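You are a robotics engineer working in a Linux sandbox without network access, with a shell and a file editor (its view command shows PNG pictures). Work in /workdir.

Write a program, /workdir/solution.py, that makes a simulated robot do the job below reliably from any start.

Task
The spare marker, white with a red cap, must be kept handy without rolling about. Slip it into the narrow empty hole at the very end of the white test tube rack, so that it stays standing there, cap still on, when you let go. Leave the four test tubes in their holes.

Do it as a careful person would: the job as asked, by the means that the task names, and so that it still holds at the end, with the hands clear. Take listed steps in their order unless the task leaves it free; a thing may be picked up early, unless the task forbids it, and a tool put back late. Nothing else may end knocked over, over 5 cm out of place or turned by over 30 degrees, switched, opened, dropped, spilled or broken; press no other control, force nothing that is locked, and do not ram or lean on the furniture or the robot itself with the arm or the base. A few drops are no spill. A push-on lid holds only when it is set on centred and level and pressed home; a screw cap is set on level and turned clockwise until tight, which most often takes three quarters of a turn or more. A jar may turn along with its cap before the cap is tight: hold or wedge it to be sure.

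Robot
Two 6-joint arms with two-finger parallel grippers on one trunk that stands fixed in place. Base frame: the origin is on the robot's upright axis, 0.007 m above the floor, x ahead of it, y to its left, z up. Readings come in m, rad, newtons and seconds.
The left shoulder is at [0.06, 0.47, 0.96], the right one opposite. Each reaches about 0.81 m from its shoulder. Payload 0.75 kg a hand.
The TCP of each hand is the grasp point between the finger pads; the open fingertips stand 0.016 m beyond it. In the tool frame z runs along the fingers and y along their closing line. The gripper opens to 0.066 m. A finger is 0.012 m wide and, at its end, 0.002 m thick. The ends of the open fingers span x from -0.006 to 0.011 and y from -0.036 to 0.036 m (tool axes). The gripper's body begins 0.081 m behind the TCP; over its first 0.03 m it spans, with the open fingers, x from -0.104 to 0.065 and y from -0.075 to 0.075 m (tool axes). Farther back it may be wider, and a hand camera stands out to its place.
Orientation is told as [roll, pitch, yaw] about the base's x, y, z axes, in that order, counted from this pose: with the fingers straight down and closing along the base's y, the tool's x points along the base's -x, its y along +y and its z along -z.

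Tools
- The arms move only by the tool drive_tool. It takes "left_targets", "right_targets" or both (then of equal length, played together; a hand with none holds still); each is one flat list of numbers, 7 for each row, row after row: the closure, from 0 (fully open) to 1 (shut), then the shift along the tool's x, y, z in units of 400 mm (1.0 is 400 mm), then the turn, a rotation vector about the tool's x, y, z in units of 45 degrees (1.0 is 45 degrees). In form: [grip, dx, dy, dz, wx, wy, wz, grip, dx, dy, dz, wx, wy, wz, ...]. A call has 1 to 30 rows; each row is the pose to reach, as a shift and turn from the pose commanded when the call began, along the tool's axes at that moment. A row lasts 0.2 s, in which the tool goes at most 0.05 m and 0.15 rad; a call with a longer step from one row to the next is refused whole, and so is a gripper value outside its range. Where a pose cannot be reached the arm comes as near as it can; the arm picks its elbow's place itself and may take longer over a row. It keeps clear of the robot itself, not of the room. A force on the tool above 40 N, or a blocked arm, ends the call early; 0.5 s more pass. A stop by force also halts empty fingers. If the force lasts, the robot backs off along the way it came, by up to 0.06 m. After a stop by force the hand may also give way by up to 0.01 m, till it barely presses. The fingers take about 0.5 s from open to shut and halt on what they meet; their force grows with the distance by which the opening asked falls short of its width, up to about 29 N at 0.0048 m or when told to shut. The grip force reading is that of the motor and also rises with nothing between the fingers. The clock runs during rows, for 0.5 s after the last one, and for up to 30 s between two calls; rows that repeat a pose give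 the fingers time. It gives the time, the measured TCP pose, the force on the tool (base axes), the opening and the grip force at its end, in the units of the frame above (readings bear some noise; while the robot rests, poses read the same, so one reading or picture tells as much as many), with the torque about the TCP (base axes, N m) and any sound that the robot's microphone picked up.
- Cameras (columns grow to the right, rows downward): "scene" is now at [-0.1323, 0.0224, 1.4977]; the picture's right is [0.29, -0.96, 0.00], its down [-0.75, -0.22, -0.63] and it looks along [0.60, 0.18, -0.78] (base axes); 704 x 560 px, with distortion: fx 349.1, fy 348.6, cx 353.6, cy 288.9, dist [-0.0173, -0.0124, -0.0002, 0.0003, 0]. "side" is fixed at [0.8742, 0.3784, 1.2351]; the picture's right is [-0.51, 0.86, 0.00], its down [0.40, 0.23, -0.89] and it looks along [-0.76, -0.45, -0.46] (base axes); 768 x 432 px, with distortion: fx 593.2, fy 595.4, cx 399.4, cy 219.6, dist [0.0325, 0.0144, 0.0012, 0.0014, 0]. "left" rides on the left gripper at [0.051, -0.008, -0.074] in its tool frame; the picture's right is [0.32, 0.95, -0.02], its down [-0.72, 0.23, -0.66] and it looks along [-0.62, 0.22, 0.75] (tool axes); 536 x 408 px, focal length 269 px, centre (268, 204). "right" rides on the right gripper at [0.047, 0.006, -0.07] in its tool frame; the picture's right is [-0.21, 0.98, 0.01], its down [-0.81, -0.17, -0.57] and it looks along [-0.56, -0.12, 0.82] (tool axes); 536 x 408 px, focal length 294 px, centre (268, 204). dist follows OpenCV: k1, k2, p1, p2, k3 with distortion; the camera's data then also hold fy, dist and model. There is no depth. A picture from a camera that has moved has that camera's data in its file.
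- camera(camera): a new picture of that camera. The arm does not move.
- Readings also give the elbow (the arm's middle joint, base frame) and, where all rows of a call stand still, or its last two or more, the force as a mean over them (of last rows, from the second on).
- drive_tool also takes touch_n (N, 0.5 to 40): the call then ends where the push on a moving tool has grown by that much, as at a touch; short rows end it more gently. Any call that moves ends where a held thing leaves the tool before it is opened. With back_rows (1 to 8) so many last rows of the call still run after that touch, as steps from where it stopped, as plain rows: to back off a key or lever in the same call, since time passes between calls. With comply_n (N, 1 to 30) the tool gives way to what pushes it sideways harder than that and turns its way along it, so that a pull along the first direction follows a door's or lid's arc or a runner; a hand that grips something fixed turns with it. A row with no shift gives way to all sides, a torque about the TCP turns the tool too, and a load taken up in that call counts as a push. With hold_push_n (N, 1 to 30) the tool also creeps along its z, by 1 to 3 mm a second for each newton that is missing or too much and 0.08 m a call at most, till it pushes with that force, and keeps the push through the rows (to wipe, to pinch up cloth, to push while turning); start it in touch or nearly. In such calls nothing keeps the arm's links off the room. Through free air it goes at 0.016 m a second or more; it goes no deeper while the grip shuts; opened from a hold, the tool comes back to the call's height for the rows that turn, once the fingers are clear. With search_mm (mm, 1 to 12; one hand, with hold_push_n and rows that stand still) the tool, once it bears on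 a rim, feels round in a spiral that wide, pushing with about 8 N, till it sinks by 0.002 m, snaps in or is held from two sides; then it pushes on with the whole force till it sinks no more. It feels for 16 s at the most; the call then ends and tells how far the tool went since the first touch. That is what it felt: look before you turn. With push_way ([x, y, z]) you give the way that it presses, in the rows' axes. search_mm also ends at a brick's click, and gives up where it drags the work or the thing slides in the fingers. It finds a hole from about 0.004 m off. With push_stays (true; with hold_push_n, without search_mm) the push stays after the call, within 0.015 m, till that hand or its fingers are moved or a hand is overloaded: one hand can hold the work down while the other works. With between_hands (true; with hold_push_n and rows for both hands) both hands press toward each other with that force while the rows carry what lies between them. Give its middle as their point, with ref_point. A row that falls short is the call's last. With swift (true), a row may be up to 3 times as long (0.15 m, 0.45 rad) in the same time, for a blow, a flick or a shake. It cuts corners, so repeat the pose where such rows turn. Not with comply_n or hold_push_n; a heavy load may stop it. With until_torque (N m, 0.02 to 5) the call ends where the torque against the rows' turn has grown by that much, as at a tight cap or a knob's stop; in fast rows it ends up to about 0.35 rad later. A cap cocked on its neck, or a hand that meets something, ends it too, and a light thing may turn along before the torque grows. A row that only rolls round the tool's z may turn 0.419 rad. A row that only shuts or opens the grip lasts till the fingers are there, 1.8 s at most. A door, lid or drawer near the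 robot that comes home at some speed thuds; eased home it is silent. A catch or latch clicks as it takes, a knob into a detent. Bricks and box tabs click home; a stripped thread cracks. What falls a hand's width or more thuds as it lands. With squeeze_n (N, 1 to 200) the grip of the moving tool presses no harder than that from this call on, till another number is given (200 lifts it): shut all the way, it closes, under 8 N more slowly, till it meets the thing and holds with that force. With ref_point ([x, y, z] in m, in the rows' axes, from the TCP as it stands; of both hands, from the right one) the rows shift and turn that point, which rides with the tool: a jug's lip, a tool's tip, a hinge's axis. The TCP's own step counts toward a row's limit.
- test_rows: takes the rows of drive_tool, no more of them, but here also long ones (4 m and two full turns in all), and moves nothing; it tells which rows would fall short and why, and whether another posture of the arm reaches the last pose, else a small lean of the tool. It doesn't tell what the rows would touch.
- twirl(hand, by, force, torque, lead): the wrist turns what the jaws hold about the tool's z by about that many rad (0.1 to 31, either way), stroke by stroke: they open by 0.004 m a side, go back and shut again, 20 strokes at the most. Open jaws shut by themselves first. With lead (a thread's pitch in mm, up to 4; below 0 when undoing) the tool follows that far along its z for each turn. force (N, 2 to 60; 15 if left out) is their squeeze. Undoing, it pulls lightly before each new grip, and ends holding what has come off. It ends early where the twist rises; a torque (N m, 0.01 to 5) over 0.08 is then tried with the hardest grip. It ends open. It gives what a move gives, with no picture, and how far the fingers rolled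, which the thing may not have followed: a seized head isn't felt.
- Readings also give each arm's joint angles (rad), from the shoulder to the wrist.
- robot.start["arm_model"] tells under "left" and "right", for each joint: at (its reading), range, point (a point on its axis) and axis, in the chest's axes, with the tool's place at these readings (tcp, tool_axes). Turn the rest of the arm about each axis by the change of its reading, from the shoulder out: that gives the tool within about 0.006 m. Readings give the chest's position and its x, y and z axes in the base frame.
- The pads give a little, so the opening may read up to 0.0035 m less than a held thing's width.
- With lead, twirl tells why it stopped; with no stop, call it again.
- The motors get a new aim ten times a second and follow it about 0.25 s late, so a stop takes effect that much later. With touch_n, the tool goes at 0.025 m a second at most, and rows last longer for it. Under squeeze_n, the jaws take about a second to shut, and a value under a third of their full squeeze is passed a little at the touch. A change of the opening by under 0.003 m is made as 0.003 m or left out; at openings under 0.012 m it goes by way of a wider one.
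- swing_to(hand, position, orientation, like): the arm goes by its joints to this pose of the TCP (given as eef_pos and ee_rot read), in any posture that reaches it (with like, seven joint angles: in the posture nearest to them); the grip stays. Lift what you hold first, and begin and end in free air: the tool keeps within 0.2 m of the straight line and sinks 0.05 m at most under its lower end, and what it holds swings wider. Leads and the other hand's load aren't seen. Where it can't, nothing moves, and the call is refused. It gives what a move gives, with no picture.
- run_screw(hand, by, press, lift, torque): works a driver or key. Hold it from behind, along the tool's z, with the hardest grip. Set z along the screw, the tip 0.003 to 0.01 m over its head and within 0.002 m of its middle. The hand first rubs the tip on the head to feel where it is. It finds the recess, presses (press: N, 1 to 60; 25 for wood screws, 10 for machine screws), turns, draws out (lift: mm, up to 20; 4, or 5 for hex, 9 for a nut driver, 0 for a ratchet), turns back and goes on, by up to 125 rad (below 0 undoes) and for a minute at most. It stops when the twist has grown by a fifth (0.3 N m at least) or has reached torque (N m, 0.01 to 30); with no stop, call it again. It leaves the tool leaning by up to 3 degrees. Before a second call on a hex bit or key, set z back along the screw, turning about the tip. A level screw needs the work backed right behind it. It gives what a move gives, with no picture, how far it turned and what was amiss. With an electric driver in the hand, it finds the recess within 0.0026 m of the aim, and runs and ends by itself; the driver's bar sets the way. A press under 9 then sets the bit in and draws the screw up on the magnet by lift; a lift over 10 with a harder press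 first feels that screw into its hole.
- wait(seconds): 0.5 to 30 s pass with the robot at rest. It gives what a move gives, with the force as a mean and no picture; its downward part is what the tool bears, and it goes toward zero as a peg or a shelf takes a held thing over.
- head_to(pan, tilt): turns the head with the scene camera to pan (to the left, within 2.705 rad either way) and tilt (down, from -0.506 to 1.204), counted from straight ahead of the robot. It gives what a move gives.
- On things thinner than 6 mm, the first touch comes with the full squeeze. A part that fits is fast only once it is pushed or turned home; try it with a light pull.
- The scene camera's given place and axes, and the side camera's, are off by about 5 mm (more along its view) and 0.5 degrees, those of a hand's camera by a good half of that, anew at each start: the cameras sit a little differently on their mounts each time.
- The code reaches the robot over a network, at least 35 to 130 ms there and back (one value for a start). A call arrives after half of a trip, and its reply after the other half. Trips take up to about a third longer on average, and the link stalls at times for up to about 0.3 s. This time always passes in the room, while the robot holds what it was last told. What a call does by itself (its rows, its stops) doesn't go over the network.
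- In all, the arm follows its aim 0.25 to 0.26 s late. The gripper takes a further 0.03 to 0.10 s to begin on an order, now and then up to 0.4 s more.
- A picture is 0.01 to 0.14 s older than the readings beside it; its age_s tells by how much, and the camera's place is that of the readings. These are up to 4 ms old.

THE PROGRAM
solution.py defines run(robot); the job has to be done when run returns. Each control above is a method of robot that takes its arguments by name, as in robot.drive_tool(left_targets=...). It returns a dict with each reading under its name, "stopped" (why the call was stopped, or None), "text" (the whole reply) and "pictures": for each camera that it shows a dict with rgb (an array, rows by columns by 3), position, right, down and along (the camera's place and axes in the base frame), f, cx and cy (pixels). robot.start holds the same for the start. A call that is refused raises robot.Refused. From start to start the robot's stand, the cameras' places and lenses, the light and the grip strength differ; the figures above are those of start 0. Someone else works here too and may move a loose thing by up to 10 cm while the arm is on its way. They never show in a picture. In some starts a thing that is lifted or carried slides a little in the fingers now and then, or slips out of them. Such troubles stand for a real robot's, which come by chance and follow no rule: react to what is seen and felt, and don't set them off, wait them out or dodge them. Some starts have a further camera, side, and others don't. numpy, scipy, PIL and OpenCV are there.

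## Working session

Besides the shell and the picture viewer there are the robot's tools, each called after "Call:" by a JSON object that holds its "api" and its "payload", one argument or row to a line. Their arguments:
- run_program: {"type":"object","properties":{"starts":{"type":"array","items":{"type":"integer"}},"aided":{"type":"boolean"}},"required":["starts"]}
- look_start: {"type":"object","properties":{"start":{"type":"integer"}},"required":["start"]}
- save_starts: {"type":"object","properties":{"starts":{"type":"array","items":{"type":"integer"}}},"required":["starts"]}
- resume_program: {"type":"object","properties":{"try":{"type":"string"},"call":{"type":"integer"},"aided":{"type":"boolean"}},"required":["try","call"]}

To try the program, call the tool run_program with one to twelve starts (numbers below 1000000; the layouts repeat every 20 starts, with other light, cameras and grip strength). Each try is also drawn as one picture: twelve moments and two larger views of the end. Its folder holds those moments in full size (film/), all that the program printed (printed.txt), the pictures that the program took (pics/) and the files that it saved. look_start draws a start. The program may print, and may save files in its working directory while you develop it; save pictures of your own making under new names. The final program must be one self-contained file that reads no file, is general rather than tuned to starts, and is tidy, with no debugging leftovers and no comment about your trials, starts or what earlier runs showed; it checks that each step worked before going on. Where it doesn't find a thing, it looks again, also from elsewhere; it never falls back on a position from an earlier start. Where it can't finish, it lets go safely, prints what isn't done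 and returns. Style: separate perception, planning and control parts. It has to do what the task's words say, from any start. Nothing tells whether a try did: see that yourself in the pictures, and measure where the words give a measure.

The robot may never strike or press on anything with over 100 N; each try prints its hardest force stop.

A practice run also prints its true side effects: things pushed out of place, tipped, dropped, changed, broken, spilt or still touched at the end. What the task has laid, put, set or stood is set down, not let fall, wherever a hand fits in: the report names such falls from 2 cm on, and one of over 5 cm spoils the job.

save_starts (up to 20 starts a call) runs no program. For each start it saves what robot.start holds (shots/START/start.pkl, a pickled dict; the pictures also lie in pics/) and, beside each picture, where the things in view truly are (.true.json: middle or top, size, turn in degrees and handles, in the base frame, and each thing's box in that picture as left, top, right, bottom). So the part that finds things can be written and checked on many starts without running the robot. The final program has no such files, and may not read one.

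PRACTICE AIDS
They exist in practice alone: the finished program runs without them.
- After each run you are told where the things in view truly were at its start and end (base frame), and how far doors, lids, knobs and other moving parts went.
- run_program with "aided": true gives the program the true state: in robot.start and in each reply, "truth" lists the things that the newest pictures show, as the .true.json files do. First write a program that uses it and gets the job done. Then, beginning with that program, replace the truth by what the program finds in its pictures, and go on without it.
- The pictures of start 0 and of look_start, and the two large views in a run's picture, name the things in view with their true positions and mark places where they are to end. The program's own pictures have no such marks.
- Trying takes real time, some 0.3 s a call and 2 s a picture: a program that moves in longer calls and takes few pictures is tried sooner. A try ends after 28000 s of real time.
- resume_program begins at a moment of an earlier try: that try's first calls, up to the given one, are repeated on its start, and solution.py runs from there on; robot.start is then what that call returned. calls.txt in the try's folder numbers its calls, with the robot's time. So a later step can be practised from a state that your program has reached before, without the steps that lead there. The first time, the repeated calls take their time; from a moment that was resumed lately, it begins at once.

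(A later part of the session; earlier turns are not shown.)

View /workdir/tmp/m0.png

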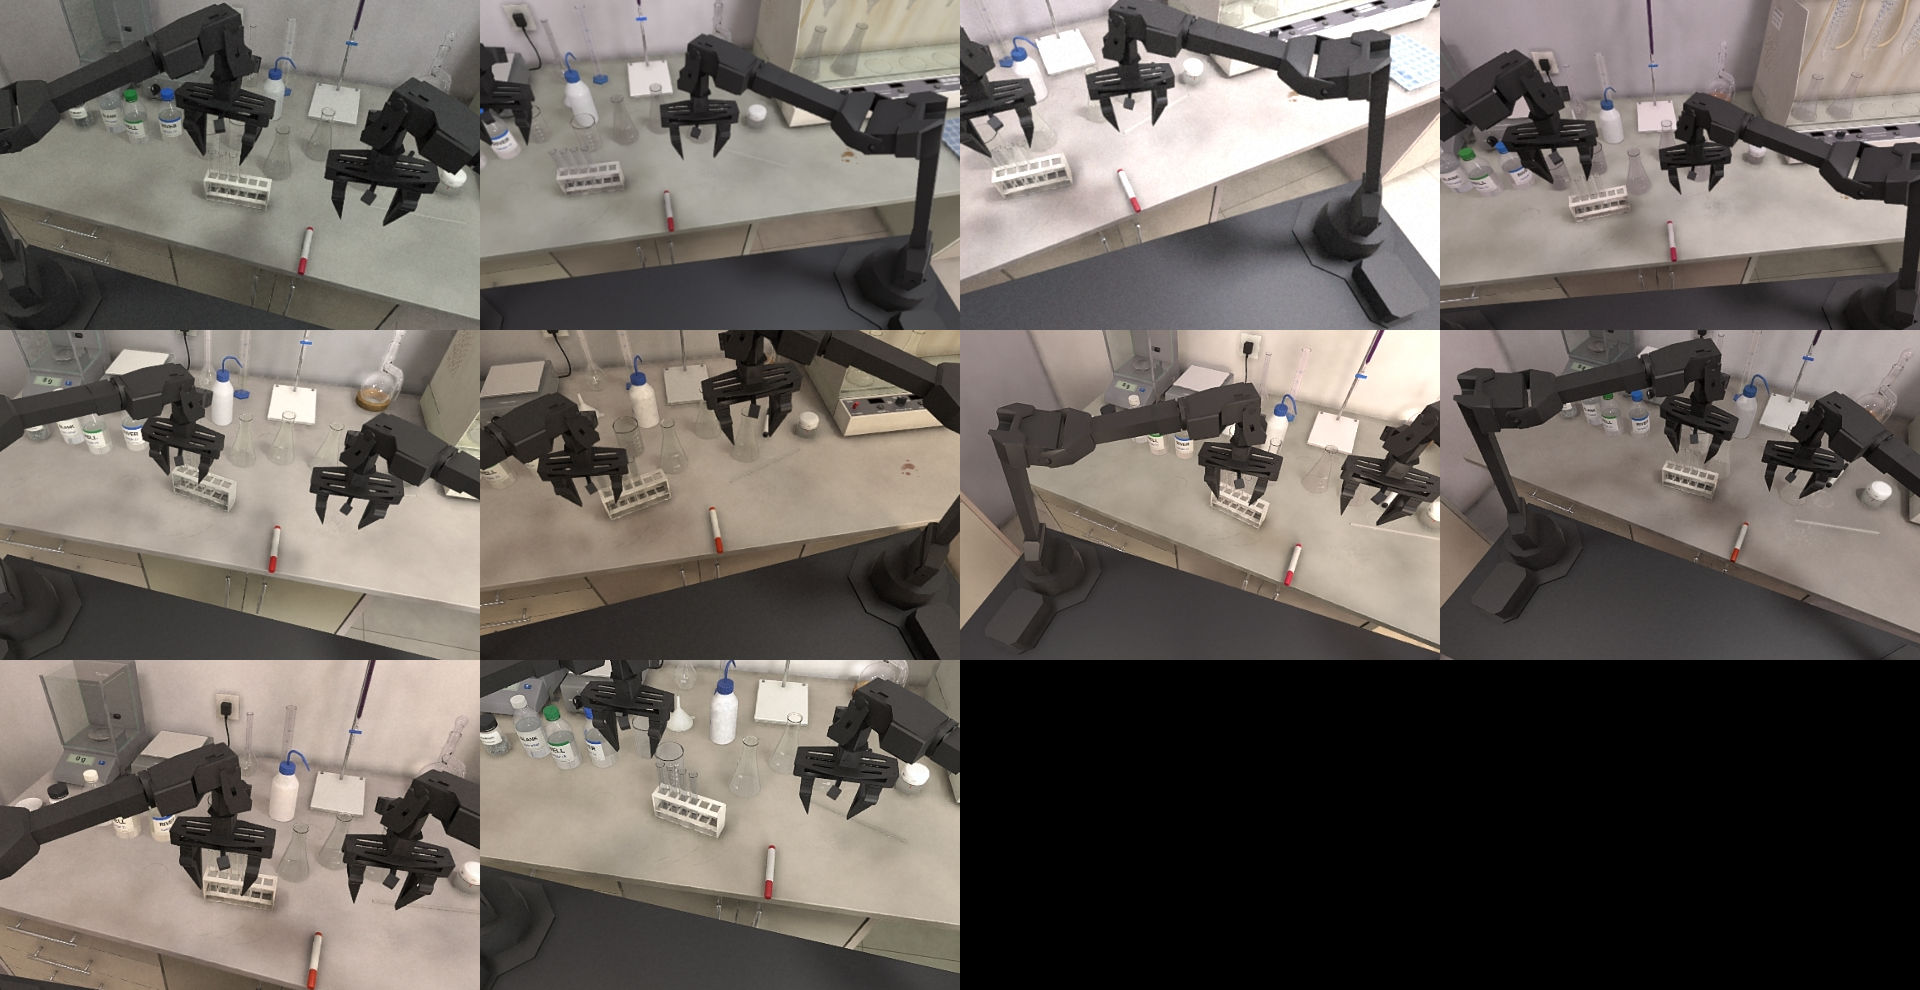

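View /workdir/tmp/m1.png

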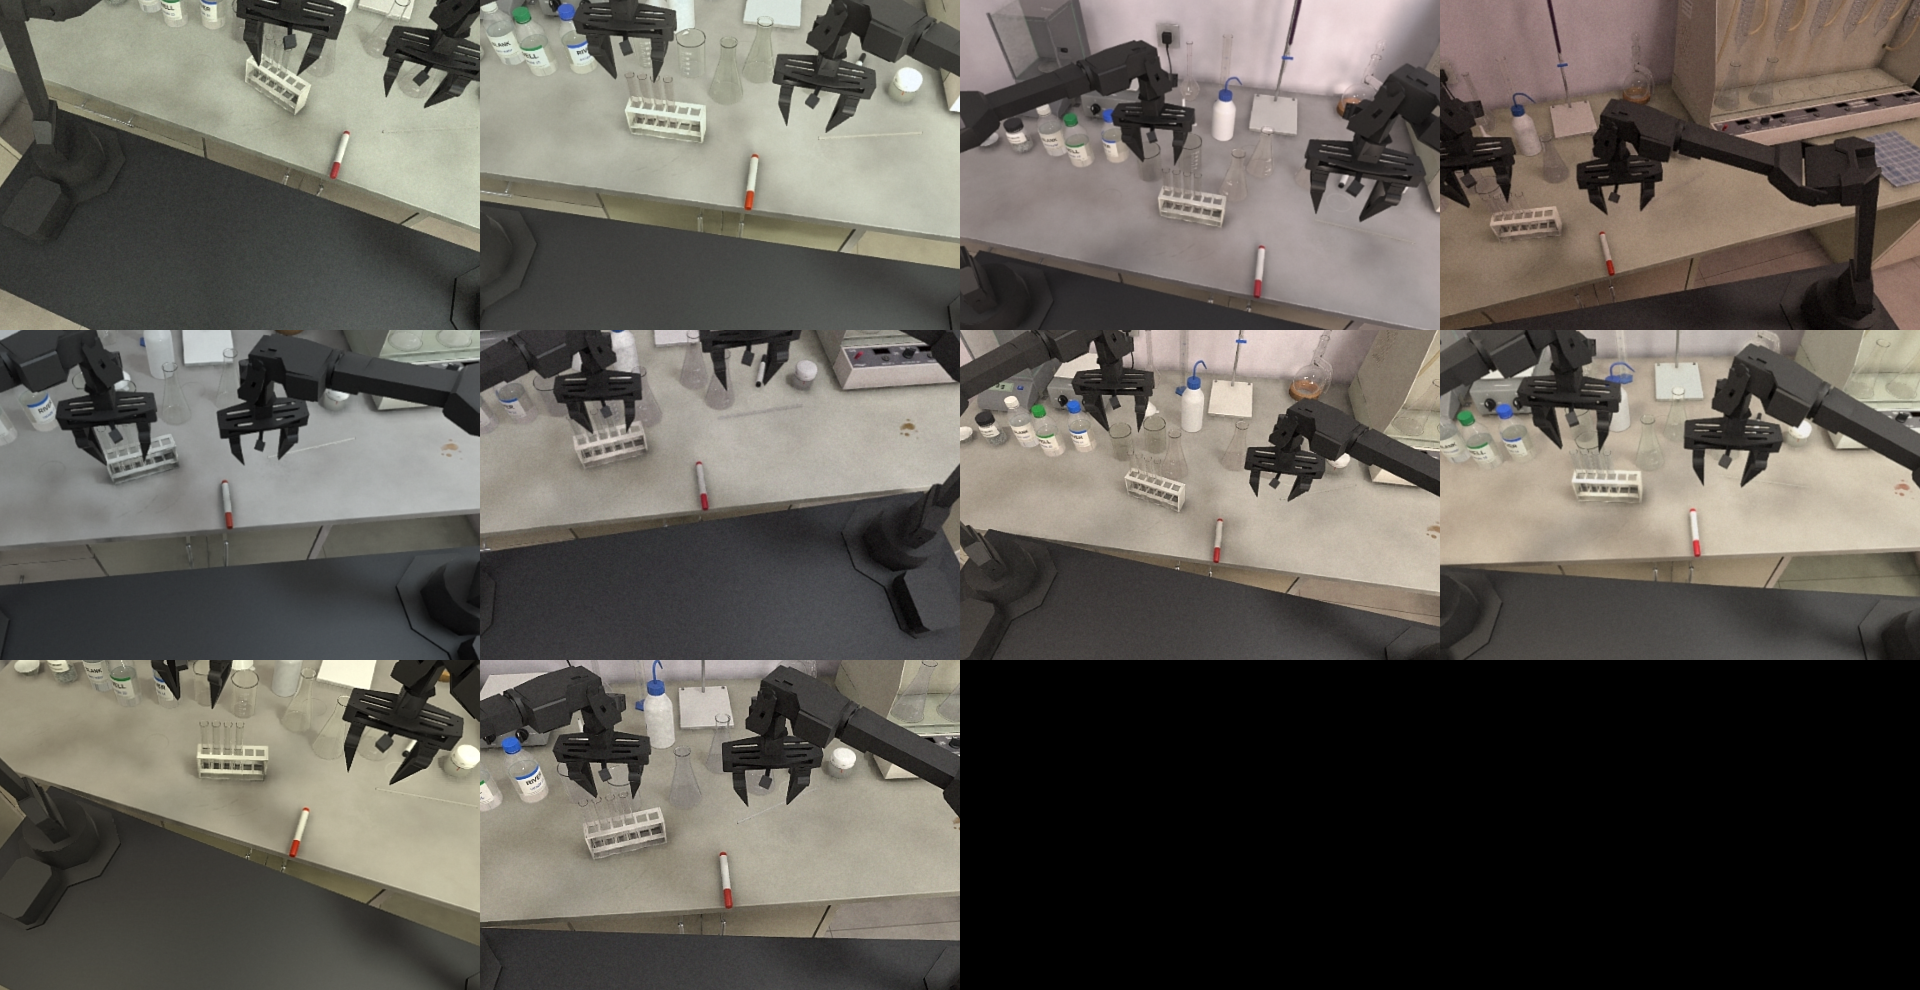

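```bash
cd /workdir; python3 -c "
from PIL import Image
import json
W=Image.new('RGB',(1800,1000))
i=0
for s,c in [(0,'side'),(11,'side'),(18,'side'),(11,'left'),(14,'left'),(5,'left')]:
    t=[t for t in json.load(open(f'shots/{s}/pics/000_{c}.true.json'))['things'] if t['name']=='test tube rack']
    if not t: continue
    b=t[0]['box']; cx=(b[0]+b[2])/2; cy=(b[1]+b[3])/2
    im=Image.open(f'shots/{s}/pics/000_{c}.png').crop((cx-120,cy-100,cx+120,cy+100)).resize((600,500),Image.BICUBIC)
    W.paste(im,((i%3)*600,(i//3)*500)); i+=1
W.save('tmp/a.png')
"
```

```text
(no output)
```

View /workdir/tmp/a.png

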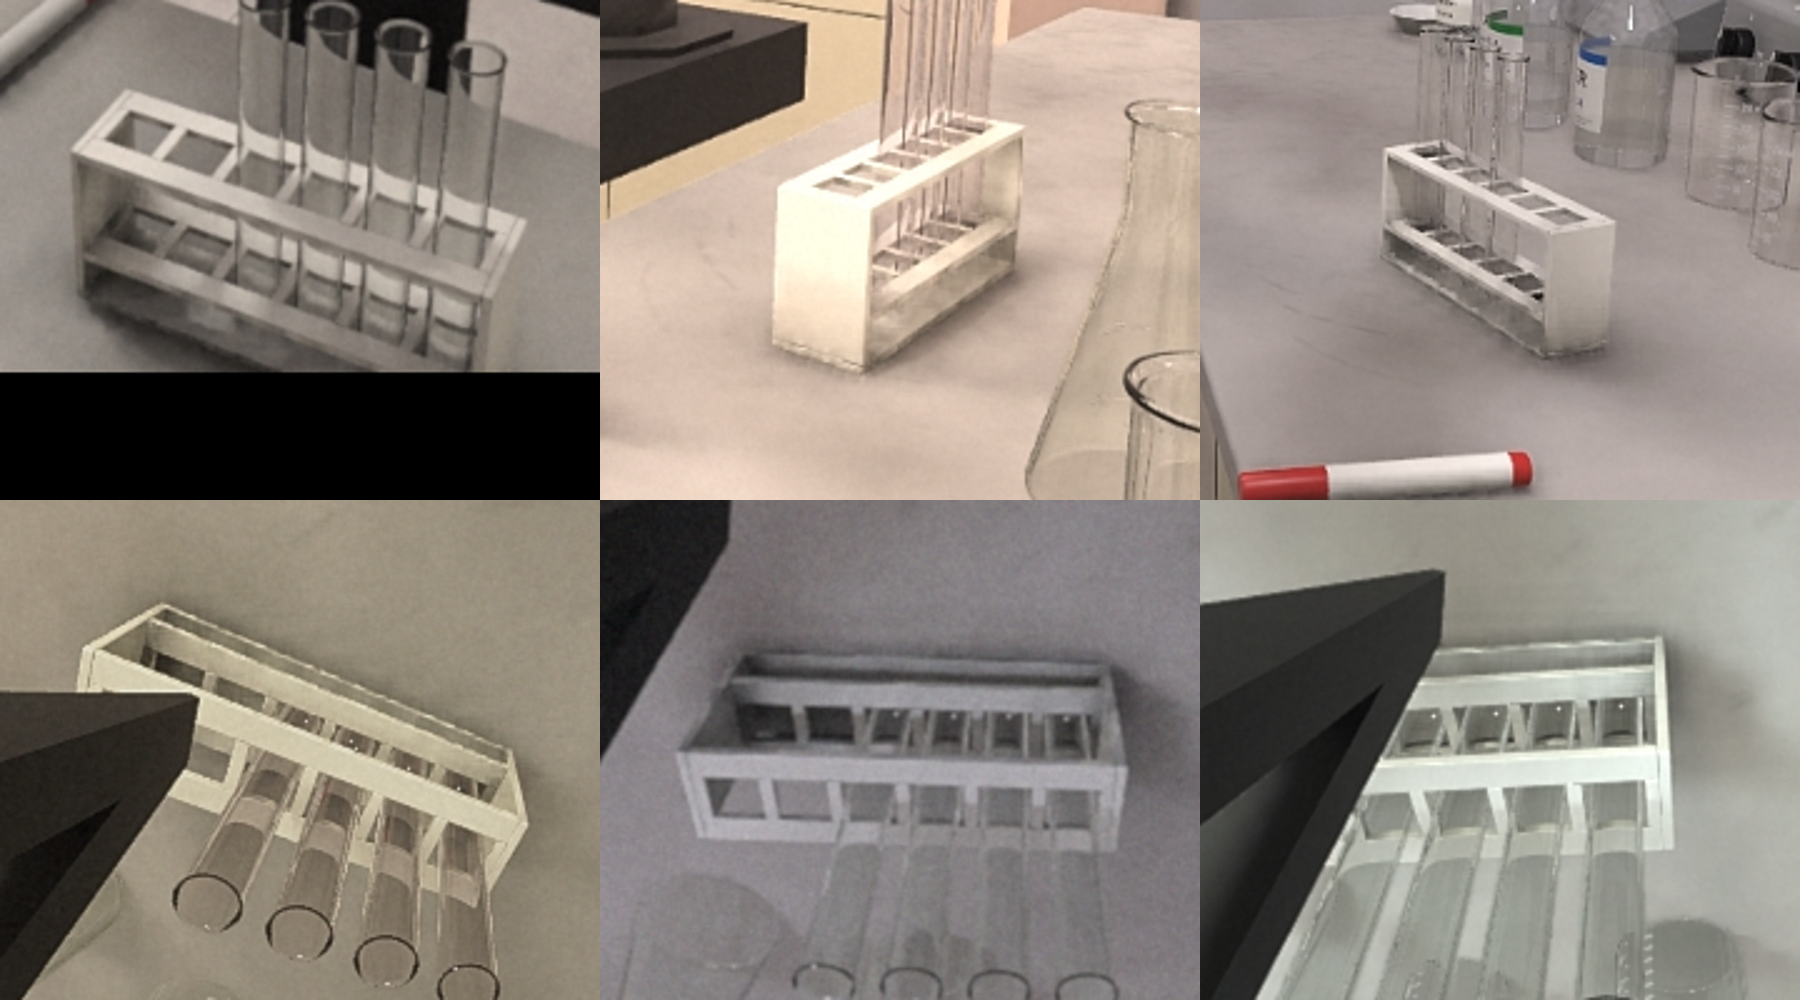

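```bash
mkdir -p /workdir/dev && cd /workdir/dev && cat > kin.py <<'E'
import numpy as np
from scipy.spatial.transform import Rotation

UP = np.array([0.0, 0.0, 1.0])
FINGERS_DOWN = np.diag([-1.0, 1.0, -1.0])

def unit(v):
    v = np.asarray(v, float)
    return v / np.linalg.norm(v, axis=-1, keepdims=True)

def rot(vector):
    return Rotation.from_rotvec(vector).as_matrix()

def rotvec(matrix):
    return Rotation.from_matrix(matrix).as_rotvec()

def wrap(a):
    return (a + np.pi) % (2 * np.pi) - np.pi

def angle_about(axis, a, b):
    a = a - axis * (axis @ a)
    b = b - axis * (axis @ b)
    return np.arctan2(axis @ np.cross(a, b), a @ b)

def heading(az):
    return np.array([np.cos(az), np.sin(az), 0.0])

class Kinematics:
    def __init__(self, model, chest_position, chest_axes):
        to_base = np.array(chest_axes, float)
        self.q0 = np.array(model["at"], float)
        self.limits = np.array(model["range"], float)
        self.points = np.array(model["point"]) @ to_base + chest_position
        self.axes = [unit(a) if np.any(a) else a for a in np.array(model["axis"]) @ to_base]
        self.p0 = np.array(model["tcp"]) @ to_base + chest_position
        self.R0 = rot(rotvec((np.array(model["tool_axes"]) @ to_base).T))
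        self.shoulder = self.points[1]
        self.upper = self.points[3] - self.shoulder
        self.fore = self.points[5] - self.points[3]
        self.wrist_in_tool = self.R0.T @ (self.points[5] - self.p0)

    def forward(self, q):
        p, R = self.p0, self.R0
        for i in reversed(range(7)):
            turn = rot(self.axes[i] * (q[i] - self.q0[i]))
            p, R = self.points[i] + turn @ (p - self.points[i]), turn @ R
        return p, R

    def stretch(self, p, R):
        return np.linalg.norm(p + R @ self.wrist_in_tool - self.shoulder)

    def inverse(self, p, R):
        a = self.axes
        reach = p + R @ self.wrist_in_tool - self.shoulder
        l1, l2 = np.linalg.norm(self.upper), np.linalg.norm(self.fore)
        cos_bend = (reach @ reach - l1 ** 2 - l2 ** 2) / (2 * l1 * l2)
        if abs(cos_bend) >= 1:
            return []
        d = np.zeros(7)
        d[0] = angle_about(a[0], self.upper + self.fore, reach)
        bend = angle_about(a[3], self.upper, self.fore)
        d[3] = np.sign(bend) * np.arccos(cos_bend) - bend
        d[1] = angle_about(a[1], self.upper + rot(a[3] * d[3]) @ self.fore, rot(-a[0] * d[0]) @ reach)
        wrist = (rot(a[0] * d[0]) @ rot(a[1] * d[1]) @ rot(a[3] * d[3])).T @ R @ self.R0.T
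        aim = wrist @ a[6]
        out = []
        for side in (1, -1):
            d[5] = side * np.arccos(np.clip(a[4] @ aim, -1, 1)) - angle_about(a[5], a[4], a[6])
            d[4] = angle_about(a[4], rot(a[5] * d[5]) @ a[6], aim)
            rest = (rot(a[4] * d[4]) @ rot(a[5] * d[5])).T @ wrist
            d[6] = angle_about(a[6], a[5], rest @ a[5])
            q = wrap(self.q0 + d)
            if self.margin(q) > 0:
                out.append(q)
        return out

    def margin(self, q):
        return np.delete(np.minimum(q - self.limits[:, 0], self.limits[:, 1] - q), 2).min()

def grasp_rotation(az, tilt):
    h = heading(az)
    z = h * np.sin(tilt) - UP * np.cos(tilt)
    x = -h * np.cos(tilt) - UP * np.sin(tilt)
    return np.column_stack([x, np.cross(z, x), z])

def insert_rotation(az, tilt):
    h = heading(az)
    z = h * np.cos(tilt) - UP * np.sin(tilt)
    x = h * np.sin(tilt) + UP * np.cos(tilt)
    return np.column_stack([x, np.cross(z, x), z])
E
cat > tr.py <<'E'
import json,glob,pickle,numpy as np
def load(s):
    st=pickle.load(open(f'/workdir/shots/{s}/start.pkl','rb'))
    T={}
    for f in glob.glob(f'/workdir/shots/{s}/pics/*.true.json'):
        for t in json.load(open(f))['things']:
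            c=t.get('centre',t.get('top'))
            if t['name'] in('marker','marker cap') and c[0]>0.5: continue
            T[t['name']]=dict(t,c=np.array(c))
    return st,T
E
cat > reach.py <<'E'
from kin import *; from tr import load
np.set_printoptions(precision=2,suppress=True,linewidth=200)
for s in range(20):
    st,T=load(s)
    cap=T['marker cap']['c']; d=unit(T['marker']['c']-cap); g=cap+d*0.03+UP*0.01
    hole=T['sixth rack hole']['c']
    line=f'{s:2d} '
    for h in('left','right'):
        K=Kinematics(st['arm_model'][h],np.array(st['chest position']),st['chest axes'])
        tilt=np.radians(28)
        Rg=grasp_rotation(np.arctan2(d[1],d[0]),tilt)
        v=hole-K.shoulder; az=np.arctan2(v[1],v[0])
        az=az-np.radians(20) if h=='right' else np.radians(T['test tube rack']['yaw']+90)
        Ri=insert_rotation(az,tilt); pi=hole+UP*0.175
        qg=K.inverse(g,Rg); qi=K.inverse(pi,Ri)
        for q in qg: assert np.abs(K.forward(q)[0]-g).max()<2e-3,(K.forward(q)[0]-g)
        line+=f' | {h} {K.stretch(g,Rg):.3f} {K.stretch(pi,Ri):.3f} '+' '.join(str(np.degrees(q[4:]).astype(int)) for q in qg if q[5]>0)+' -> '+' '.join(str(np.degrees(q[4:]).astype(int)) for q in qi if q[5]>0)
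    print(line)
E
python3 reach.py
```

```text
 0  | left 0.522 0.450 [-31  54  83] -> [-76  49 -74] | right 0.501 0.580 [-33  51  86] -> [ -45   32 -126]
 1  | left 0.512 0.427 [-32  54  87] -> [-79  47 -71] | right 0.502 0.587 [-33  51  86] -> [ -43   34 -129]
 2  | left 0.563 0.431 [-29  68  89] -> [-75  53 -71] | right 0.440 0.526 [-37  42  87] -> [ -62   26 -106]
 3  | left 0.533 0.478 [-31  60  88] -> [-70  60 -76] | right 0.468 0.570 [-35  48  88] -> [ -48   31 -123]
 4  | left 0.516 0.399 [-31  56  85] -> [-86  32 -74] | right 0.508 0.603 [-31  53  82] -> [ -34   42 -140]
 5  | left 0.604 0.583  -> [-62  75 -92] | right 0.388 0.469 [-41  43 103] -> [-79  24 -87]
 6  | left 0.579 0.464 [-28  69  79] -> [-74  46 -81] | right 0.404 0.468 [-38  46 102] -> [-76  24 -91]
 7  | left 0.502 0.423 [-33  54  91] -> [-77  51 -70] | right 0.476 0.555 [-34  53  96] -> [ -53   29 -116]
 8  | left 0.574 0.515 [-28  66  76] -> [-68  56 -85] | right 0.420 0.489 [-37  48 101] -> [-70  25 -97]
 9  | left 0.528 0.385 [-31  60  91] -> [-84  42 -68] | right 0.467 0.544 [-35  47  88] -> [ -57   27 -113]
10  | left 0.577 0.418 [-28  70  82] -> [-84  34 -75] | right 0.410 0.489 [-39  44  98] -> [-72  25 -95]
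11  | left 0.502 0.407 [-33  54  89] -> [-78  50 -69] | right 0.489 0.557 [-33  53  92] -> [ -52   29 -118]
12  | left 0.532 0.445 [-31  61  91] -> [-75  54 -71] | right 0.443 0.515 [-37  47  97] -> [ -67   25 -101]
13  | left 0.503 0.396 [-32  58  94] -> [-80  46 -70] | right 0.492 0.568 [-33  51  85] -> [ -48   31 -123]
14  | left 0.564 0.532 [-29  64  82] -> [-66  67 -81] | right 0.449 0.548 [-37  45  90] -> [ -56   28 -113]
15  | left 0.570 0.498 [-29  68  85] -> [-68  66 -76] | right 0.403 0.491 [-40  44 103] -> [-74  24 -93]
16  | left 0.490 0.352 [-33  55  97] -> [-88  42 -63] | right 0.490 0.555 [-34  51  90] -> [ -54   28 -115]
17  | left 0.540 0.413 [-30  65  92] -> [-76  52 -71] | right 0.454 0.557 [-35  45  87] -> [ -51   29 -119]
18  | left 0.482 0.436 [-33  55  96] -> [-68  70 -67] | right 0.498 0.587 [-33  54  89] -> [ -42   35 -130]
19  | left 0.527 0.457 [-31  62  93] -> [-67  70 -68] | right 0.461 0.560 [-35  47  89] -> [ -51   29 -119]
```

```bash
cd /workdir/dev && cat > ctl0.py <<'E'
import pickle
np.set_printoptions(precision=4,suppress=True,linewidth=200)
class Link:
    def __init__(self, robot):
        self.robot=robot; self.state=dict(robot.start); self.log=[('start',{},robot.start)]
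    def call(self,name,**kw):
        r=getattr(self.robot,name)(**kw)
        self.state.update(r); self.log.append((name,kw,r))
        return r
    def save(self):
        pickle.dump(self.log,open('log.pkl','wb'))
class Arm:
    def __init__(self,link,name):
        self.link,self.name=link,name; st=link.state
        self.K=Kinematics(st['arm_model'][name],np.array(st['chest position']),st['chest axes'])
        self.grip=0.0; self.cmd=self.pose()
    def get(self,k): return np.array(self.link.state[self.name+'_'+k])
    def pose(self):
        return self.get('eef_pos'),Rotation.from_euler('xyz',self.get('ee_rot')).as_matrix()@FINGERS_DOWN
    def rows(self,poses,grip=None,**kw):
        if grip is not None: self.grip=grip
        for i in range(0,len(poses),30):
            p0,R0=self.cmd; flat=[]
            for p,R in poses[i:i+30]:
                flat+=[self.grip,*(R0.T@(p-p0)/0.4),*(rotvec(R0.T@R)/(np.pi/4))]
            r=self.link.call('drive_tool',**{self.name+'_targets':[float(x) for x in flat]},**kw)
            self.cmd=poses[i:i+30][-1]
            self.report(r)
            if r['stopped']:
                self.cmd=self.pose(); break
        return r
    def report(self,r):
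        p,R=self.pose()
        print(self.name,'t',r['time_s'],'p',p,'err mm',((p-self.cmd[0])*1e3).round(1),'deg',np.degrees(rotvec(R@self.cmd[1].T)).round(1),'F',self.get('wrist_force'),'w',self.get('gripper_width'),self.get('finger_force'),r['stopped'],list(r.get('pictures',{})))
    def move(self,p,R=None,step=0.03,turn=0.12,hold=0,**kw):
        p0,R0=self.cmd
        if R is None: R=R0
        w=rotvec(R@R0.T); n=int(max(1,np.ceil(np.linalg.norm(p-p0)/step),np.ceil(np.linalg.norm(w)/turn)))
        return self.rows([(p0+(p-p0)*k/n,rot(w*k/n)@R0) for k in range(1,n+1)]+[(p,R)]*hold,**kw)
    def settle(self,p,R,n=2):
        for _ in range(n):
            pm,Rm=self.pose()
            self.move(self.cmd[0]+p-pm,R@Rm.T@self.cmd[1])
E
cat > exp1.py <<'E'
def run(robot):
    L=Link(robot)
    try: go(robot,L)
    finally: L.save()
def go(robot,L):
    tr=robot.start['truth']
    print(type(tr), str(tr)[:900])
    T={}
    for t in (tr['things'] if isinstance(tr,dict) else tr):
        c=t.get('centre',t.get('top'))
        if t['name'] in('marker','marker cap') and c[0]>0.5: continue
        T[t['name']]=dict(t,c=np.array(c))
    A,B=Arm(L,'right'),Arm(L,'left')
    cap=T['marker cap']['c']; d=unit(T['marker']['c']-cap); g=cap+d*0.027
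    hole=T['sixth rack hole']['c']; top=hole+UP*0.071
    az=np.radians(-30)
    B.move(B.cmd[0]*[1,1,0]+[0,0.05,1.08])
    r=B.move(top-heading(az)*0.14+UP*0.06,grasp_rotation(az,np.radians(15))); print(r['text'])
    tilt=np.radians(28)
    Rg=grasp_rotation(np.arctan2(d[1],d[0]),tilt)
    A.move(g+UP*0.09,Rg); r=L.call('camera',camera='right'); print(r['text'],list(r))
    A.settle(g+UP*0.09,Rg); L.call('camera',camera='right'); L.call('camera',camera='left')
    A.move(A.cmd[0]-UP*0.05,grip=0.3); A.settle(g+UP*0.04,Rg); L.call('camera',camera='right')
    for k in range(12):
        A.move(A.cmd[0]-UP*0.004,hold=2)
    L.call('camera',camera='right')
    for k in range(2):
        A.move(A.cmd[0]+UP*0.004,hold=2)
    r=A.move(A.cmd[0],grip=1.0,hold=2); print(r['text']); L.call('camera',camera='right')
    A.move(A.cmd[0]+UP*0.05,step=0.015); L.call('camera',camera='right')
    A.move(A.cmd[0]+UP*0.12+d*0.05)
    v=hole-A.K.shoulder; az=np.arctan2(v[1],v[0])-np.radians(20)
    Ri=insert_rotation(az,tilt); pi=hole+UP*0.19
    q0=A.get('joint angles'); q0=min(A.K.inverse(*A.cmd),key=lambda q:np.abs(q-q0).sum())
    q1=[q for q in A.K.inverse(pi-heading(az)*0.1,Ri) if q[5]>0][0]
    A.rows([A.K.forward(q0+(q1-q0)*k/40) for k in range(1,41)])
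    print(np.degrees(A.get('joint angles')),np.degrees(q1))
    L.call('camera',camera='right')
    A.move(pi,Ri); A.settle(pi,Ri,3)
    for c in robot.start['pictures']: L.call('camera',camera=c)
    for ax in np.eye(3):
        for s in [1]*5+[-1]*5:
            A.move(A.cmd[0]+ax*s*0.002)
E
cat kin.py ctl0.py exp1.py > ../solution.py
```

```text
(no output)
```

Call:
{"api": "run_program", "payload": {
  "starts": [0],
  "aided": true
}}

```text
start 0: the program ran to its end; ended at 68 s after 73 calls; force stops 0; side effects: marker red is still touched; picture: runs/002_start0/film.png
truly, at the start (base frame, m): marker middle [0.376, -0.014, 0.8], turned -91.0 degrees; sixth rack hole top [0.491, 0.123, 0.797], turned -87.0 degrees; marker cap middle [0.324, -0.013, 0.8], turned -91.0 degrees; test tube middle [0.488, 0.175, 0.872], turned -87.0 degrees; test tube middle [0.487, 0.201, 0.872], turned -87.0 degrees; test tube middle [0.485, 0.227, 0.872], turned -87.0 degrees; test tube middle [0.484, 0.253, 0.872], turned -87.0 degrees; test tube rack middle [0.488, 0.188, 0.83], turned -87.0 degrees; conical flask middle [0.63, 0.108, 0.865], turned -116.0 degrees; stirring rod middle [0.567, -0.275, 0.796], turned -87.0 degrees; conical flask middle [0.658, -0.128, 0.865], turned -121.0 degrees
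truly, at the end (base frame, m): marker middle [0.51, 0.123, 0.936], turned 56.0 degrees; sixth rack hole top [0.491, 0.123, 0.797], turned -87.0 degrees; marker cap middle [0.509, 0.126, 0.988], turned 56.0 degrees; test tube middle [0.488, 0.175, 0.872], turned -87.0 degrees; test tube middle [0.487, 0.201, 0.872], turned -87.0 degrees; test tube middle [0.485, 0.227, 0.872], turned -87.0 degrees; test tube middle [0.484, 0.253, 0.872], turned -87.0 degrees; test tube rack middle [0.488, 0.188, 0.83], turned -87.0 degrees; conical flask middle [0.63, 0.108, 0.865], turned -116.0 degrees; lab beaker middle [0.716, 0.244, 0.84], turned -103.0 degrees; lab beaker middle [0.646, 0.322, 0.84], turned -24.0 degrees; conical flask middle [0.744, 0.004, 0.865], turned -117.0 degrees; conical flask middle [0.658, -0.128, 0.865], turned -121.0 degrees; bottle cap middle [0.688, 0.456, 0.946], turned -79.0 degrees; sample bottle middle [0.688, 0.456, 0.872], turned -79.0 degrees; wash bottle middle [0.898, 0.17, 0.894], turned 109.0 degrees
truly, parts that move: right glassware cupboard door turns from 0 (shut) to 108 (open) degrees: 0 at the start, 0 to 0 on the way, 0 at the end
m [  1.1  -1.5 -17.8] deg [-1.1  0.8 -0.3] F [ -4.7 -10.6  -5.9] w 0.0136 29.2 None []
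right t 53.8 p [0.4925 0.1249 0.9742] err mm [  0.5  -1.7 -10.3] deg [-0.6  0.5 -0.2] F [ -9.8 -20.8  -3.8] w 0.0136 29.2 None []
right t 54.5 p [0.4919 0.1266 0.9815] err mm [-0.1 -2.  -3. ] deg [-0.2  0.2 -0.2] F [-12.7 -25.6  -3.3] w 0.0136 29.2 None []
right t 55.3 p [0.4925 0.1288 0.9859] err mm [ 0.5 -1.8  1.4] deg [ 0.2  0.1 -0.3] F [-15.6 -30.1  -2.9] w 0.0136 29.3 None []
right t 56.1 p [0.4923 0.1313 0.9858] err mm [ 0.3 -1.3  1.3] deg [ 0.1  0.  -0.2] F [-15.4 -29.8  -2.5] w 0.0136 28.9 None []
right t 56.9 p [0.492  0.1311 0.9801] err mm [ 0.   0.5 -4.4] deg [-0.1  0.3 -0.3] F [ 7.8 16.   2.3] w 0.0136 28.9 None []
right t 57.8 p [0.4909 0.1297 0.9693] err mm [ -1.1   1.1 -15.2] deg [-0.8  0.7 -0.1] F [12.4 25.7  0.6] w 0.0136 28.5 None []
right t 58.6 p [0.4902 0.1283 0.9595] err mm [ -1.8   1.7 -25. ] deg [-1.6  1.1 -0. ] F [16.7 33.3 -2.2] w 0.0136 29.0 None []
right t 59.4 p [0.4901 0.127  0.9589] err mm [ -1.9   2.4 -25.6] deg [-1.6  1.1 -0.1] F [17.3 31.6 -1.9] w 0.0136 28.8 None []
right t 60.2 p [0.4906 0.1246 0.9591] err mm [ -1.4   2.  -25.4] deg [-1.5  1.1 -0.1] F [16.1 31.6 -3.1] w 0.0136 29.6 None []
right t 61.0 p [0.4908 0.1248 0.9606] err mm [ -1.2   2.2 -25.9] deg [-1.5  1.  -0.1] F [12.8 26.1 -4.8] w 0.0136 28.3 None []
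right t 61.8 p [0.4903 0.1246 0.9634] err mm [ -1.7   2.  -25.1] deg [-1.5  1.   0.1] F [ 6.3 11.6 -6.1] w 0.0136 29.2 None []
right t 62.5 p [0.4901 0.124  0.9627] err mm [ -1.9   1.4 -27.8] deg [-1.7  1.1  0. ] F [ 4.9  9.6 -7.4] w 0.0136 28.8 None []
right t 63.3 p [0.4901 0.1237 0.9641] err mm [ -1.9   1.1 -28.4] deg [-1.9  1.2  0.1] F [-2.9 -6.1 -8.2] w 0.0136 28.7 None []
right t 64.1 p [0.49   0.1239 0.9663] err mm [ -2.    1.3 -28.2] deg [-1.9  1.3  0. ] F [-4.  -5.7 -7.4] w 0.0136 28.7 None []
right t 64.9 p [0.4901 0.1238 0.9665] err mm [ -1.9   1.2 -26. ] deg [-1.8  1.3 -0.1] F [ 2.2  7.1 -4.5] w 0.0136 29.1 None []
right t 65.7 p [0.4906 0.1243 0.9676] err mm [ -1.4   1.7 -22.9] deg [-1.5  1.1 -0. ] F [ 7.6 17.4 -2.3] w 0.0136 29.7 None []
right t 66.5 p [0.4905 0.1243 0.965 ] err mm [ -1.5   1.7 -23.5] deg [-1.5  1.  -0. ] F [16.  30.9 -1.6] w 0.0136 29.1 None []
right t 67.2 p [0.4905 0.1241 0.9637] err mm [ -1.5   1.5 -22.8] deg [-1.4  1.1 -0.1] F [15.2 30.5 -1.5] w 0.0136 28.9 None []
right t 68.0 p [0.4906 0.1241 0.9618] err mm [ -1.4   1.5 -22.7] deg [-1.4  1.1 -0. ] F [14.8 31.3 -1.4] w 0.0136 29.2 None []
```

```bash
cd /workdir/runs/002_start0; ls . pics | head -60 | tr '\n' ' '; head -c 9000 printed.txt
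```

```text
.: calls.txt film film.png log.pkl pics printed.txt solution.py  pics: 000_left.json 000_left.png 000_right.json 000_right.png 000_scene.json 000_scene.png 000_side.json 000_side.png 004_right.json 004_right.png 008_right.json 008_right.png 009_left.json 009_left.png 013_right.json 013_right.png 029_right.json 029_right.png 034_right.json 034_right.png 036_right.json 036_right.png 041_right.json 041_right.png 047_scene.json 047_scene.png 048_right.json 048_right.png 049_left.json 049_left.png 050_side.json 050_side.png <class 'list'> [{'name': 'marker', 'centre': [0.376, -0.014, 0.8], 'size': [0.016, 0.016, 0.125], 'yaw': -91.0, 'tilt': 90, 'foot_top_z': [0.79, 0.81]}, {'name': 'sixth rack hole', 'top': [0.491, 0.123, 0.797], 'size': [0.021, 0.021], 'yaw': -87.0}, {'name': 'marker cap', 'centre': [0.324, -0.013, 0.8], 'size': [0.016, 0.016, 0.039], 'yaw': -91.0, 'tilt': 90, 'foot_top_z': [0.79, 0.81]}, {'name': 'test tube', 'centre': [0.488, 0.175, 0.872], 'size': [0.019, 0.019, 0.15], 'yaw': -87.0, 'tilt': 0, 'foot_top_z': [0.797, 0.947]}, {'name': 'test tube', 'centre': [0.487, 0.201, 0.872], 'size': [0.019, 0.019, 0.15], 'yaw': -87.0, 'tilt': 0, 'foot_top_z': [0.797, 0.947]}, {'name': 'test tube', 'centre': [0.485, 0.227, 0.872], 'size': [0.019, 0.019, 0.15], 'yaw': -87.0, 'tilt': 0, 'foot_top_z': [0.797, 0.947]}, {'name': 'test tube', 'centre': [0.484, 0.253, 0.872], 'size': [0.019, 0.019, 0.15], 'yaw': -87.0, 't
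left t 1.0 p [0.3151 0.2116 1.0757] err mm [ 1.3 -3.7 -4.3] deg [ 0.5  0.7 -0.1] F [ 11.8 -12.9   7.4] w 0.0661 0.0 None []
left t 2.8 p [0.3688 0.1909 0.9376] err mm [-1.  -2.1  9.6] deg [-0.8 -0.4  0.4] F [ 1.2 -2.4  6.6] w 0.0661 0.1 None []
time_s: 2.8
left_eef_pos: [0.3688, 0.1909, 0.9376]
left_ee_rot: [-0.009, -0.274, -0.515]
left_wrist_force: [1.2, -2.4, 6.6]
left_wrist_torque: [0.16, 0.32, 0.09]
left_gripper_width: 0.0661
left_finger_force: 0.1
left_joint angles: [0.763, 0.101, 0.0, 1.89, -0.075, 0.883, 0.284]
left_elbow: [0.125, 0.4078, 1.2521]
right_eef_pos: [0.2812, -0.0709, 1.0605]
right_ee_rot: [-0.012, 0.011, 0.002]
right_wrist_force: [-3.2, -5.7, -3.8]
right_wrist_torque: [0.05, -0.06, -0.01]
right_gripper_width: 0.0661
right_finger_force: 0.1
right_joint angles: [1.063, 0.363, 0.0, 1.07, 0.003, 1.724, 1.061]
right_elbow: [0.1391, -0.3278, 1.2191]
left joints allow a turn about the tool's z of: [3.316, -2.793]
chest position: [0.0, -0.0001, 0.9601]
chest axes: [[1.0, 0.0, 0.0], [0.0, 1.0, 0.0], [0.0, 0.0, 1.0]]
head pan, tilt: [0.291, 0.895]
right t 5.0 p [ 0.3521 -0.0123  0.8978] err mm [1.1 1.2 7.8] deg [ 0.9 -0.1 -0.2] F [0.6 1.1 4.9] w 0.0661 0.1 None []
taken ['stopped', 'text', 'taken', 'truth', 'pictures']
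right t 5.8 p [ 0.3518 -0.0132  0.8917] err mm [1.9 1.5 9.5] deg [ 1.  -0.3 -0.3] F [1.  5.  4.7] w 0.0661 0.1 None []
right t 6.6 p [ 0.3513 -0.0133  0.8891] err mm [2.2 1.8 8.6] deg [ 1.  -0.4 -0.2] F [2.4 4.7 5.5] w 0.0661 0.1 None []
right t 7.8 p [ 0.3511 -0.0139  0.8397] err mm [2.  1.2 9.2] deg [ 0.7 -0.5 -0.5] F [2.9 4.9 5.1] w 0.0461 0.0 None []
right t 8.6 p [ 0.3499 -0.0136  0.8372] err mm [0.9 1.1 6.4] deg [ 0.3 -0.4 -0.3] F [-1.3 -1.5  3.7] w 0.0461 0.1 None []
right t 9.3 p [ 0.3503 -0.0125  0.8372] err mm [0.2 2.1 3.6] deg [ 0.4 -0.3 -0.1] F [3.5 8.3 3. ] w 0.0461 0.0 None []
right t 10.6 p [ 0.3508 -0.0124  0.8361] err mm [0.7 2.2 6.5] deg [ 0.7 -0.5 -0.1] F [2.5 6.  4.4] w 0.0461 0.1 None []
right t 11.8 p [ 0.3508 -0.012   0.8338] err mm [0.7 2.6 8.2] deg [ 0.9 -0.5 -0.1] F [3.1 6.  5.8] w 0.0461 0.1 None []
right t 13.0 p [ 0.3508 -0.012   0.83  ] err mm [0.7 2.6 8.4] deg [ 0.9 -0.5 -0.1] F [2.1 4.7 5.2] w 0.0461 0.0 None []
right t 14.2 p [ 0.3508 -0.012   0.8256] err mm [0.7 2.6 8. ] deg [ 0.8 -0.4 -0. ] F [0.5 3.7 6.7] w 0.0461 0.1 None []
right t 15.4 p [ 0.3507 -0.0119  0.8216] err mm [0.6 2.7 8. ] deg [ 0.9 -0.5 -0.1] F [2.1 6.2 5.8] w 0.0461 0.1 None []
right t 16.6 p [ 0.3509 -0.012   0.8182] err mm [0.8 2.6 8.6] deg [ 0.8 -0.5 -0.2] F [1.9 4.8 5.2] w 0.0461 0.1 None []
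right t 17.8 p [ 0.351  -0.0115  0.8141] err mm [0.9 3.1 8.5] deg [ 0.8 -0.6 -0.2] F [2.3 9.4 6.4] w 0.0458 0.1 None []
right t 19.0 p [ 0.351  -0.0111  0.814 ] err mm [ 0.9  3.5 12.4] deg [ 1.  -0.8 -0.1] F [ 0.1  4.7 12.5] w 0.0452 0.1 None []
right t 20.1 p [ 0.3508 -0.0108  0.814 ] err mm [ 0.7  3.8 16.4] deg [ 1.  -0.8 -0.1] F [-2.7 -0.4 13.9] w 0.0447 0.1 None []
right t 21.3 p [ 0.3508 -0.0104  0.8139] err mm [ 0.7  4.2 20.3] deg [ 1. -1. -0.] F [-5.9 -3.1 18.8] w 0.0438 0.1 None []
right t 22.6 p [ 0.351  -0.0101  0.8135] err mm [ 0.9  4.5 23.9] deg [ 1.1 -1.1  0.1] F [-8.6 -9.1 23.4] w 0.0432 0.0 None []
right t 23.8 p [ 0.351  -0.0098  0.8134] err mm [ 0.9  4.8 27.8] deg [ 1.1 -1.1  0.1] F [ -9.9 -13.4  26.6] w 0.0429 0.0 None []
right t 25.1 p [ 0.351  -0.0098  0.8134] err mm [ 0.9  4.8 23.8] deg [ 1.1 -1.1  0.1] F [-8.4 -7.6 23.8] w 0.0429 0.1 None []
right t 26.2 p [ 0.3511 -0.01    0.8135] err mm [ 1.   4.6 19.9] deg [ 1.  -1.3  0.1] F [-7.4 -6.5 20.4] w 0.0432 0.1 None []
right t 27.8 p [ 0.3498 -0.0054  0.8132] err mm [-0.3  9.2 19.6] deg [ 2.  -1.3  0.6] F [-2.6  2.4 11. ] w 0.0136 29.4 None []
time_s: 27.8
left_eef_pos: [0.3692, 0.1913, 0.9364]
left_ee_rot: [-0.007, -0.276, -0.517]
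left_wrist_force: [1.3, -3.4, 6.7]
left_mean force: [1.26, -2.15, 6.79]
left_wrist_torque: [0.28, 0.36, 0.12]
left_gripper_width: 0.0661
left_finger_force: 0.2
left_joint angles: [0.761, 0.101, 0.0, 1.894, -0.075, 0.878, 0.284]
left_elbow: [0.125, 0.4078, 1.2521]
right_eef_pos: [0.3498, -0.0054, 0.8132]
right_ee_rot: [0.033, -0.504, -0.019]
right_wrist_force: [-2.6, 2.4, 11.0]
right_mean force: [-3.9, -1.63, 12.38]
right_wrist_torque: [-0.23, -0.24, -0.13]
right_gripper_width: 0.0136
right_finger_force: 29.4
right_joint angles: [1.173, 0.724, 0.0, 1.396, -0.6, 0.881, 1.539]
right_elbow: [0.1542, -0.2458, 1.1448]
right joints allow a turn about the tool's z of: [1.396, -4.538]
chest position: [-0.0001, 0.0, 0.9601]
chest axes: [[1.0, 0.0, 0.0001], [0.0, 1.0, -0.0001], [-0.0001, 0.0001, 1.0]]
head pan, tilt: [0.291, 0.895]
right t 29.3 p [ 0.3463 -0.0201  0.8263] err mm [ -3.8  -5.5 -17.3] deg [-1.8  0.9  0. ] F [-2.8 -3.2 -7.9] w 0.0136 29.4 None []
right t 31.0 p [ 0.3968 -0.0182  0.9431] err mm [ -3.3  -2.6 -20.5] deg [-1.8  1.1  0. ] F [-1.9 -2.8 -9.3] w 0.0136 28.5 None []
right t 37.6 p [0.4292 0.0411 0.97  ] err mm [  1.5  -0.5 -16.6] deg [-0.9  0.7 -0.9] F [10.6 22.  -2.9] w 0.0136 28.9 None []
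right t 40.2 p [0.41   0.0673 0.9714] err mm [  2.    0.1 -15.6] deg [-1.   1.  -0.7] F [ 8.9 20.9 -3.8] w 0.0136 28.9 None []
[ 65.2026  32.0283   0.      80.2714 -69.4998  29.6219 -96.6007] [ 65.2913  30.365    0.      80.7675 -70.2171  29.1845 -96.5309]
right t 41.6 p [0.4879 0.1214 0.9885] err mm [-3.1 -1.6  1.5] deg [-0.2  0.1  0.2] F [-14.4 -25.3  -1.6] w 0.0136 29.2 None []
right t 42.4 p [0.4913 0.1243 0.9878] err mm [-2.8 -0.3  2.3] deg [-0.3  0.2  0.3] F [-14.8 -27.9  -2.4] w 0.0136 29.2 None []
right t 43.2 p [0.4928 0.1237 0.9872] err mm [-1.   0.4  2.5] deg [ 0.1  0.2 -0.1] F [ 4.7 12.4  6.1] w 0.0136 29.1 None []
right t 44.0 p [0.4914 0.123  0.978 ] err mm [-0.6  0.4 -6.5] deg [-0.3  0.4 -0.2] F [ 9.2 17.3  4.1] w 0.0136 28.8 None []
right t 45.1 p [0.4927 0.1218 0.9772] err mm [-1.3 -0.8 -7.3] deg [-0.4  0.4 -0.1] F [ -7.1 -10.7  -2.3] w 0.0136 29.1 None []
right t 45.9 p [0.4937 0.1228 0.9835] err mm [-2.3  0.2 -1. ] deg [0.  0.1 0. ] F [-14.2 -26.1  -1.8] w 0.0136 29.1 None []
right t 46.7 p [0.496  0.1229 0.9857] err mm [-2.   0.3  1.2] deg [0.1 0.1 0.1] F [-14.7 -28.1  -2.3] w 0.0136 28.5 None []
right t 47.5 p [0.4977 0.1233 0.9855] err mm [-2.3  0.7  1. ] deg [0.2 0.1 0.1] F [-15.9 -29.2  -2.4] w 0.0136 29.2 None []
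right t 48.3 p [0.4995 0.1233 0.9866] err mm [-2.5  0.7  2.1] deg [ 0.1  0.  -0. ] F [-16.  -30.2  -1.2] w 0.0136 29.3 None []
right t 49.0 p [0.5003 0.1228 0.9866] err mm [0.3 0.2 2.1] deg [ 0.3  0.  -0.3] F [ 6.2 11.6  4.3] w 0.0136 29.3 None []
right t 49.8 p [0.4999 0.1218 0.981 ] err mm [ 1.9 -0.8 -3.5] deg [ 0.1  0.2 -0.4] F [ 8.6 16.5  3.3] w 0.0136 29.0 None []
right t 50.6 p [0.4978 0.1222 0.9762] err mm [ 1.8 -0.4 -8.3] deg [-0.4  0.5 -0.3] F [10.4 18.5  2. ] w 0.0136 29.1 None []
right t 51.4 p [0.496  0.1222 0.9713] err mm [  2.   -0.4 -13.2] deg [-0.7  0.6 -0.3] F [11.9 22.8  1.3] w 0.0136 29.0 None []
right t 52.2 p [0.4941 0.1225 0.967 ] err mm [  2.1  -0.1 -17.5] deg [-1.   0.8 -0.4] F [14.6 25.9 -0.9] w 0.0136 28.6 None []
right t 53.0 p [0.4931 0.1231 0.9667] err mm [  1.1  -1.5 -17.8] deg [-1.1  0.8 -0.3] F [ -4.7 -10.6  -5.9] w 0.0136 29.2 None []
right t 53.8 p [0.4925 0.1249 0.9742] err mm [  0.5  -1.7 -10.3] deg [-0.6  0.5 -0.2] F [ -9.8 -20.8  -3.8] w 0.0136 29.2 None []
right t 54.5 p [0.4919 0.1266 0.9815] err mm [-0.1 -2.  -3. ] deg [-0.2  0.2 -0.2] F [-12.7 -25.6  -3.3] w 0.0136 29.2 None []
right t 55.3 p [0.4925 0.1288 0.9859] err mm [ 0.5 -1.8  1.4] deg [ 0.2  0.1 -0.3] F [-15.6 -30.1  -2.9] w 0.0136 29.3 None []
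right t 56.1 p [0.4923 0.1313 0.9858] err mm [ 0.3 -1.3  1.3] deg [ 0.1  0.  -0.2] F [-15.4 -29.8  -2.5] w 0.0136 28.9 None []
right t 56.9 p [0.492  0.1311 0.9801] err mm [ 0.   0.5 -4.4] deg [-0.1  0.3 -0.3] F [ 7.8 16.   2.3] w 0.0136 28.9 None []
right t 57.8 p [0.4909 0.1297 0.9693] err mm [ -1.1   1.1 -15.2] deg [-0.8  0.7 -0.1] F [12.4 25.7  0.6] w 0.0136 28.5 None []
right t 58.6 p [0.4902 0.1283 0.9595] err mm [ -1.8   1.7 -25. ] deg [-1.6  1.1 -0. ] F [16.7 33.3 -2.2] w 0.0136 29.0 None []
right t 59.4 p [0.4901 0.127  0.9589] err mm [ -1.9 
```

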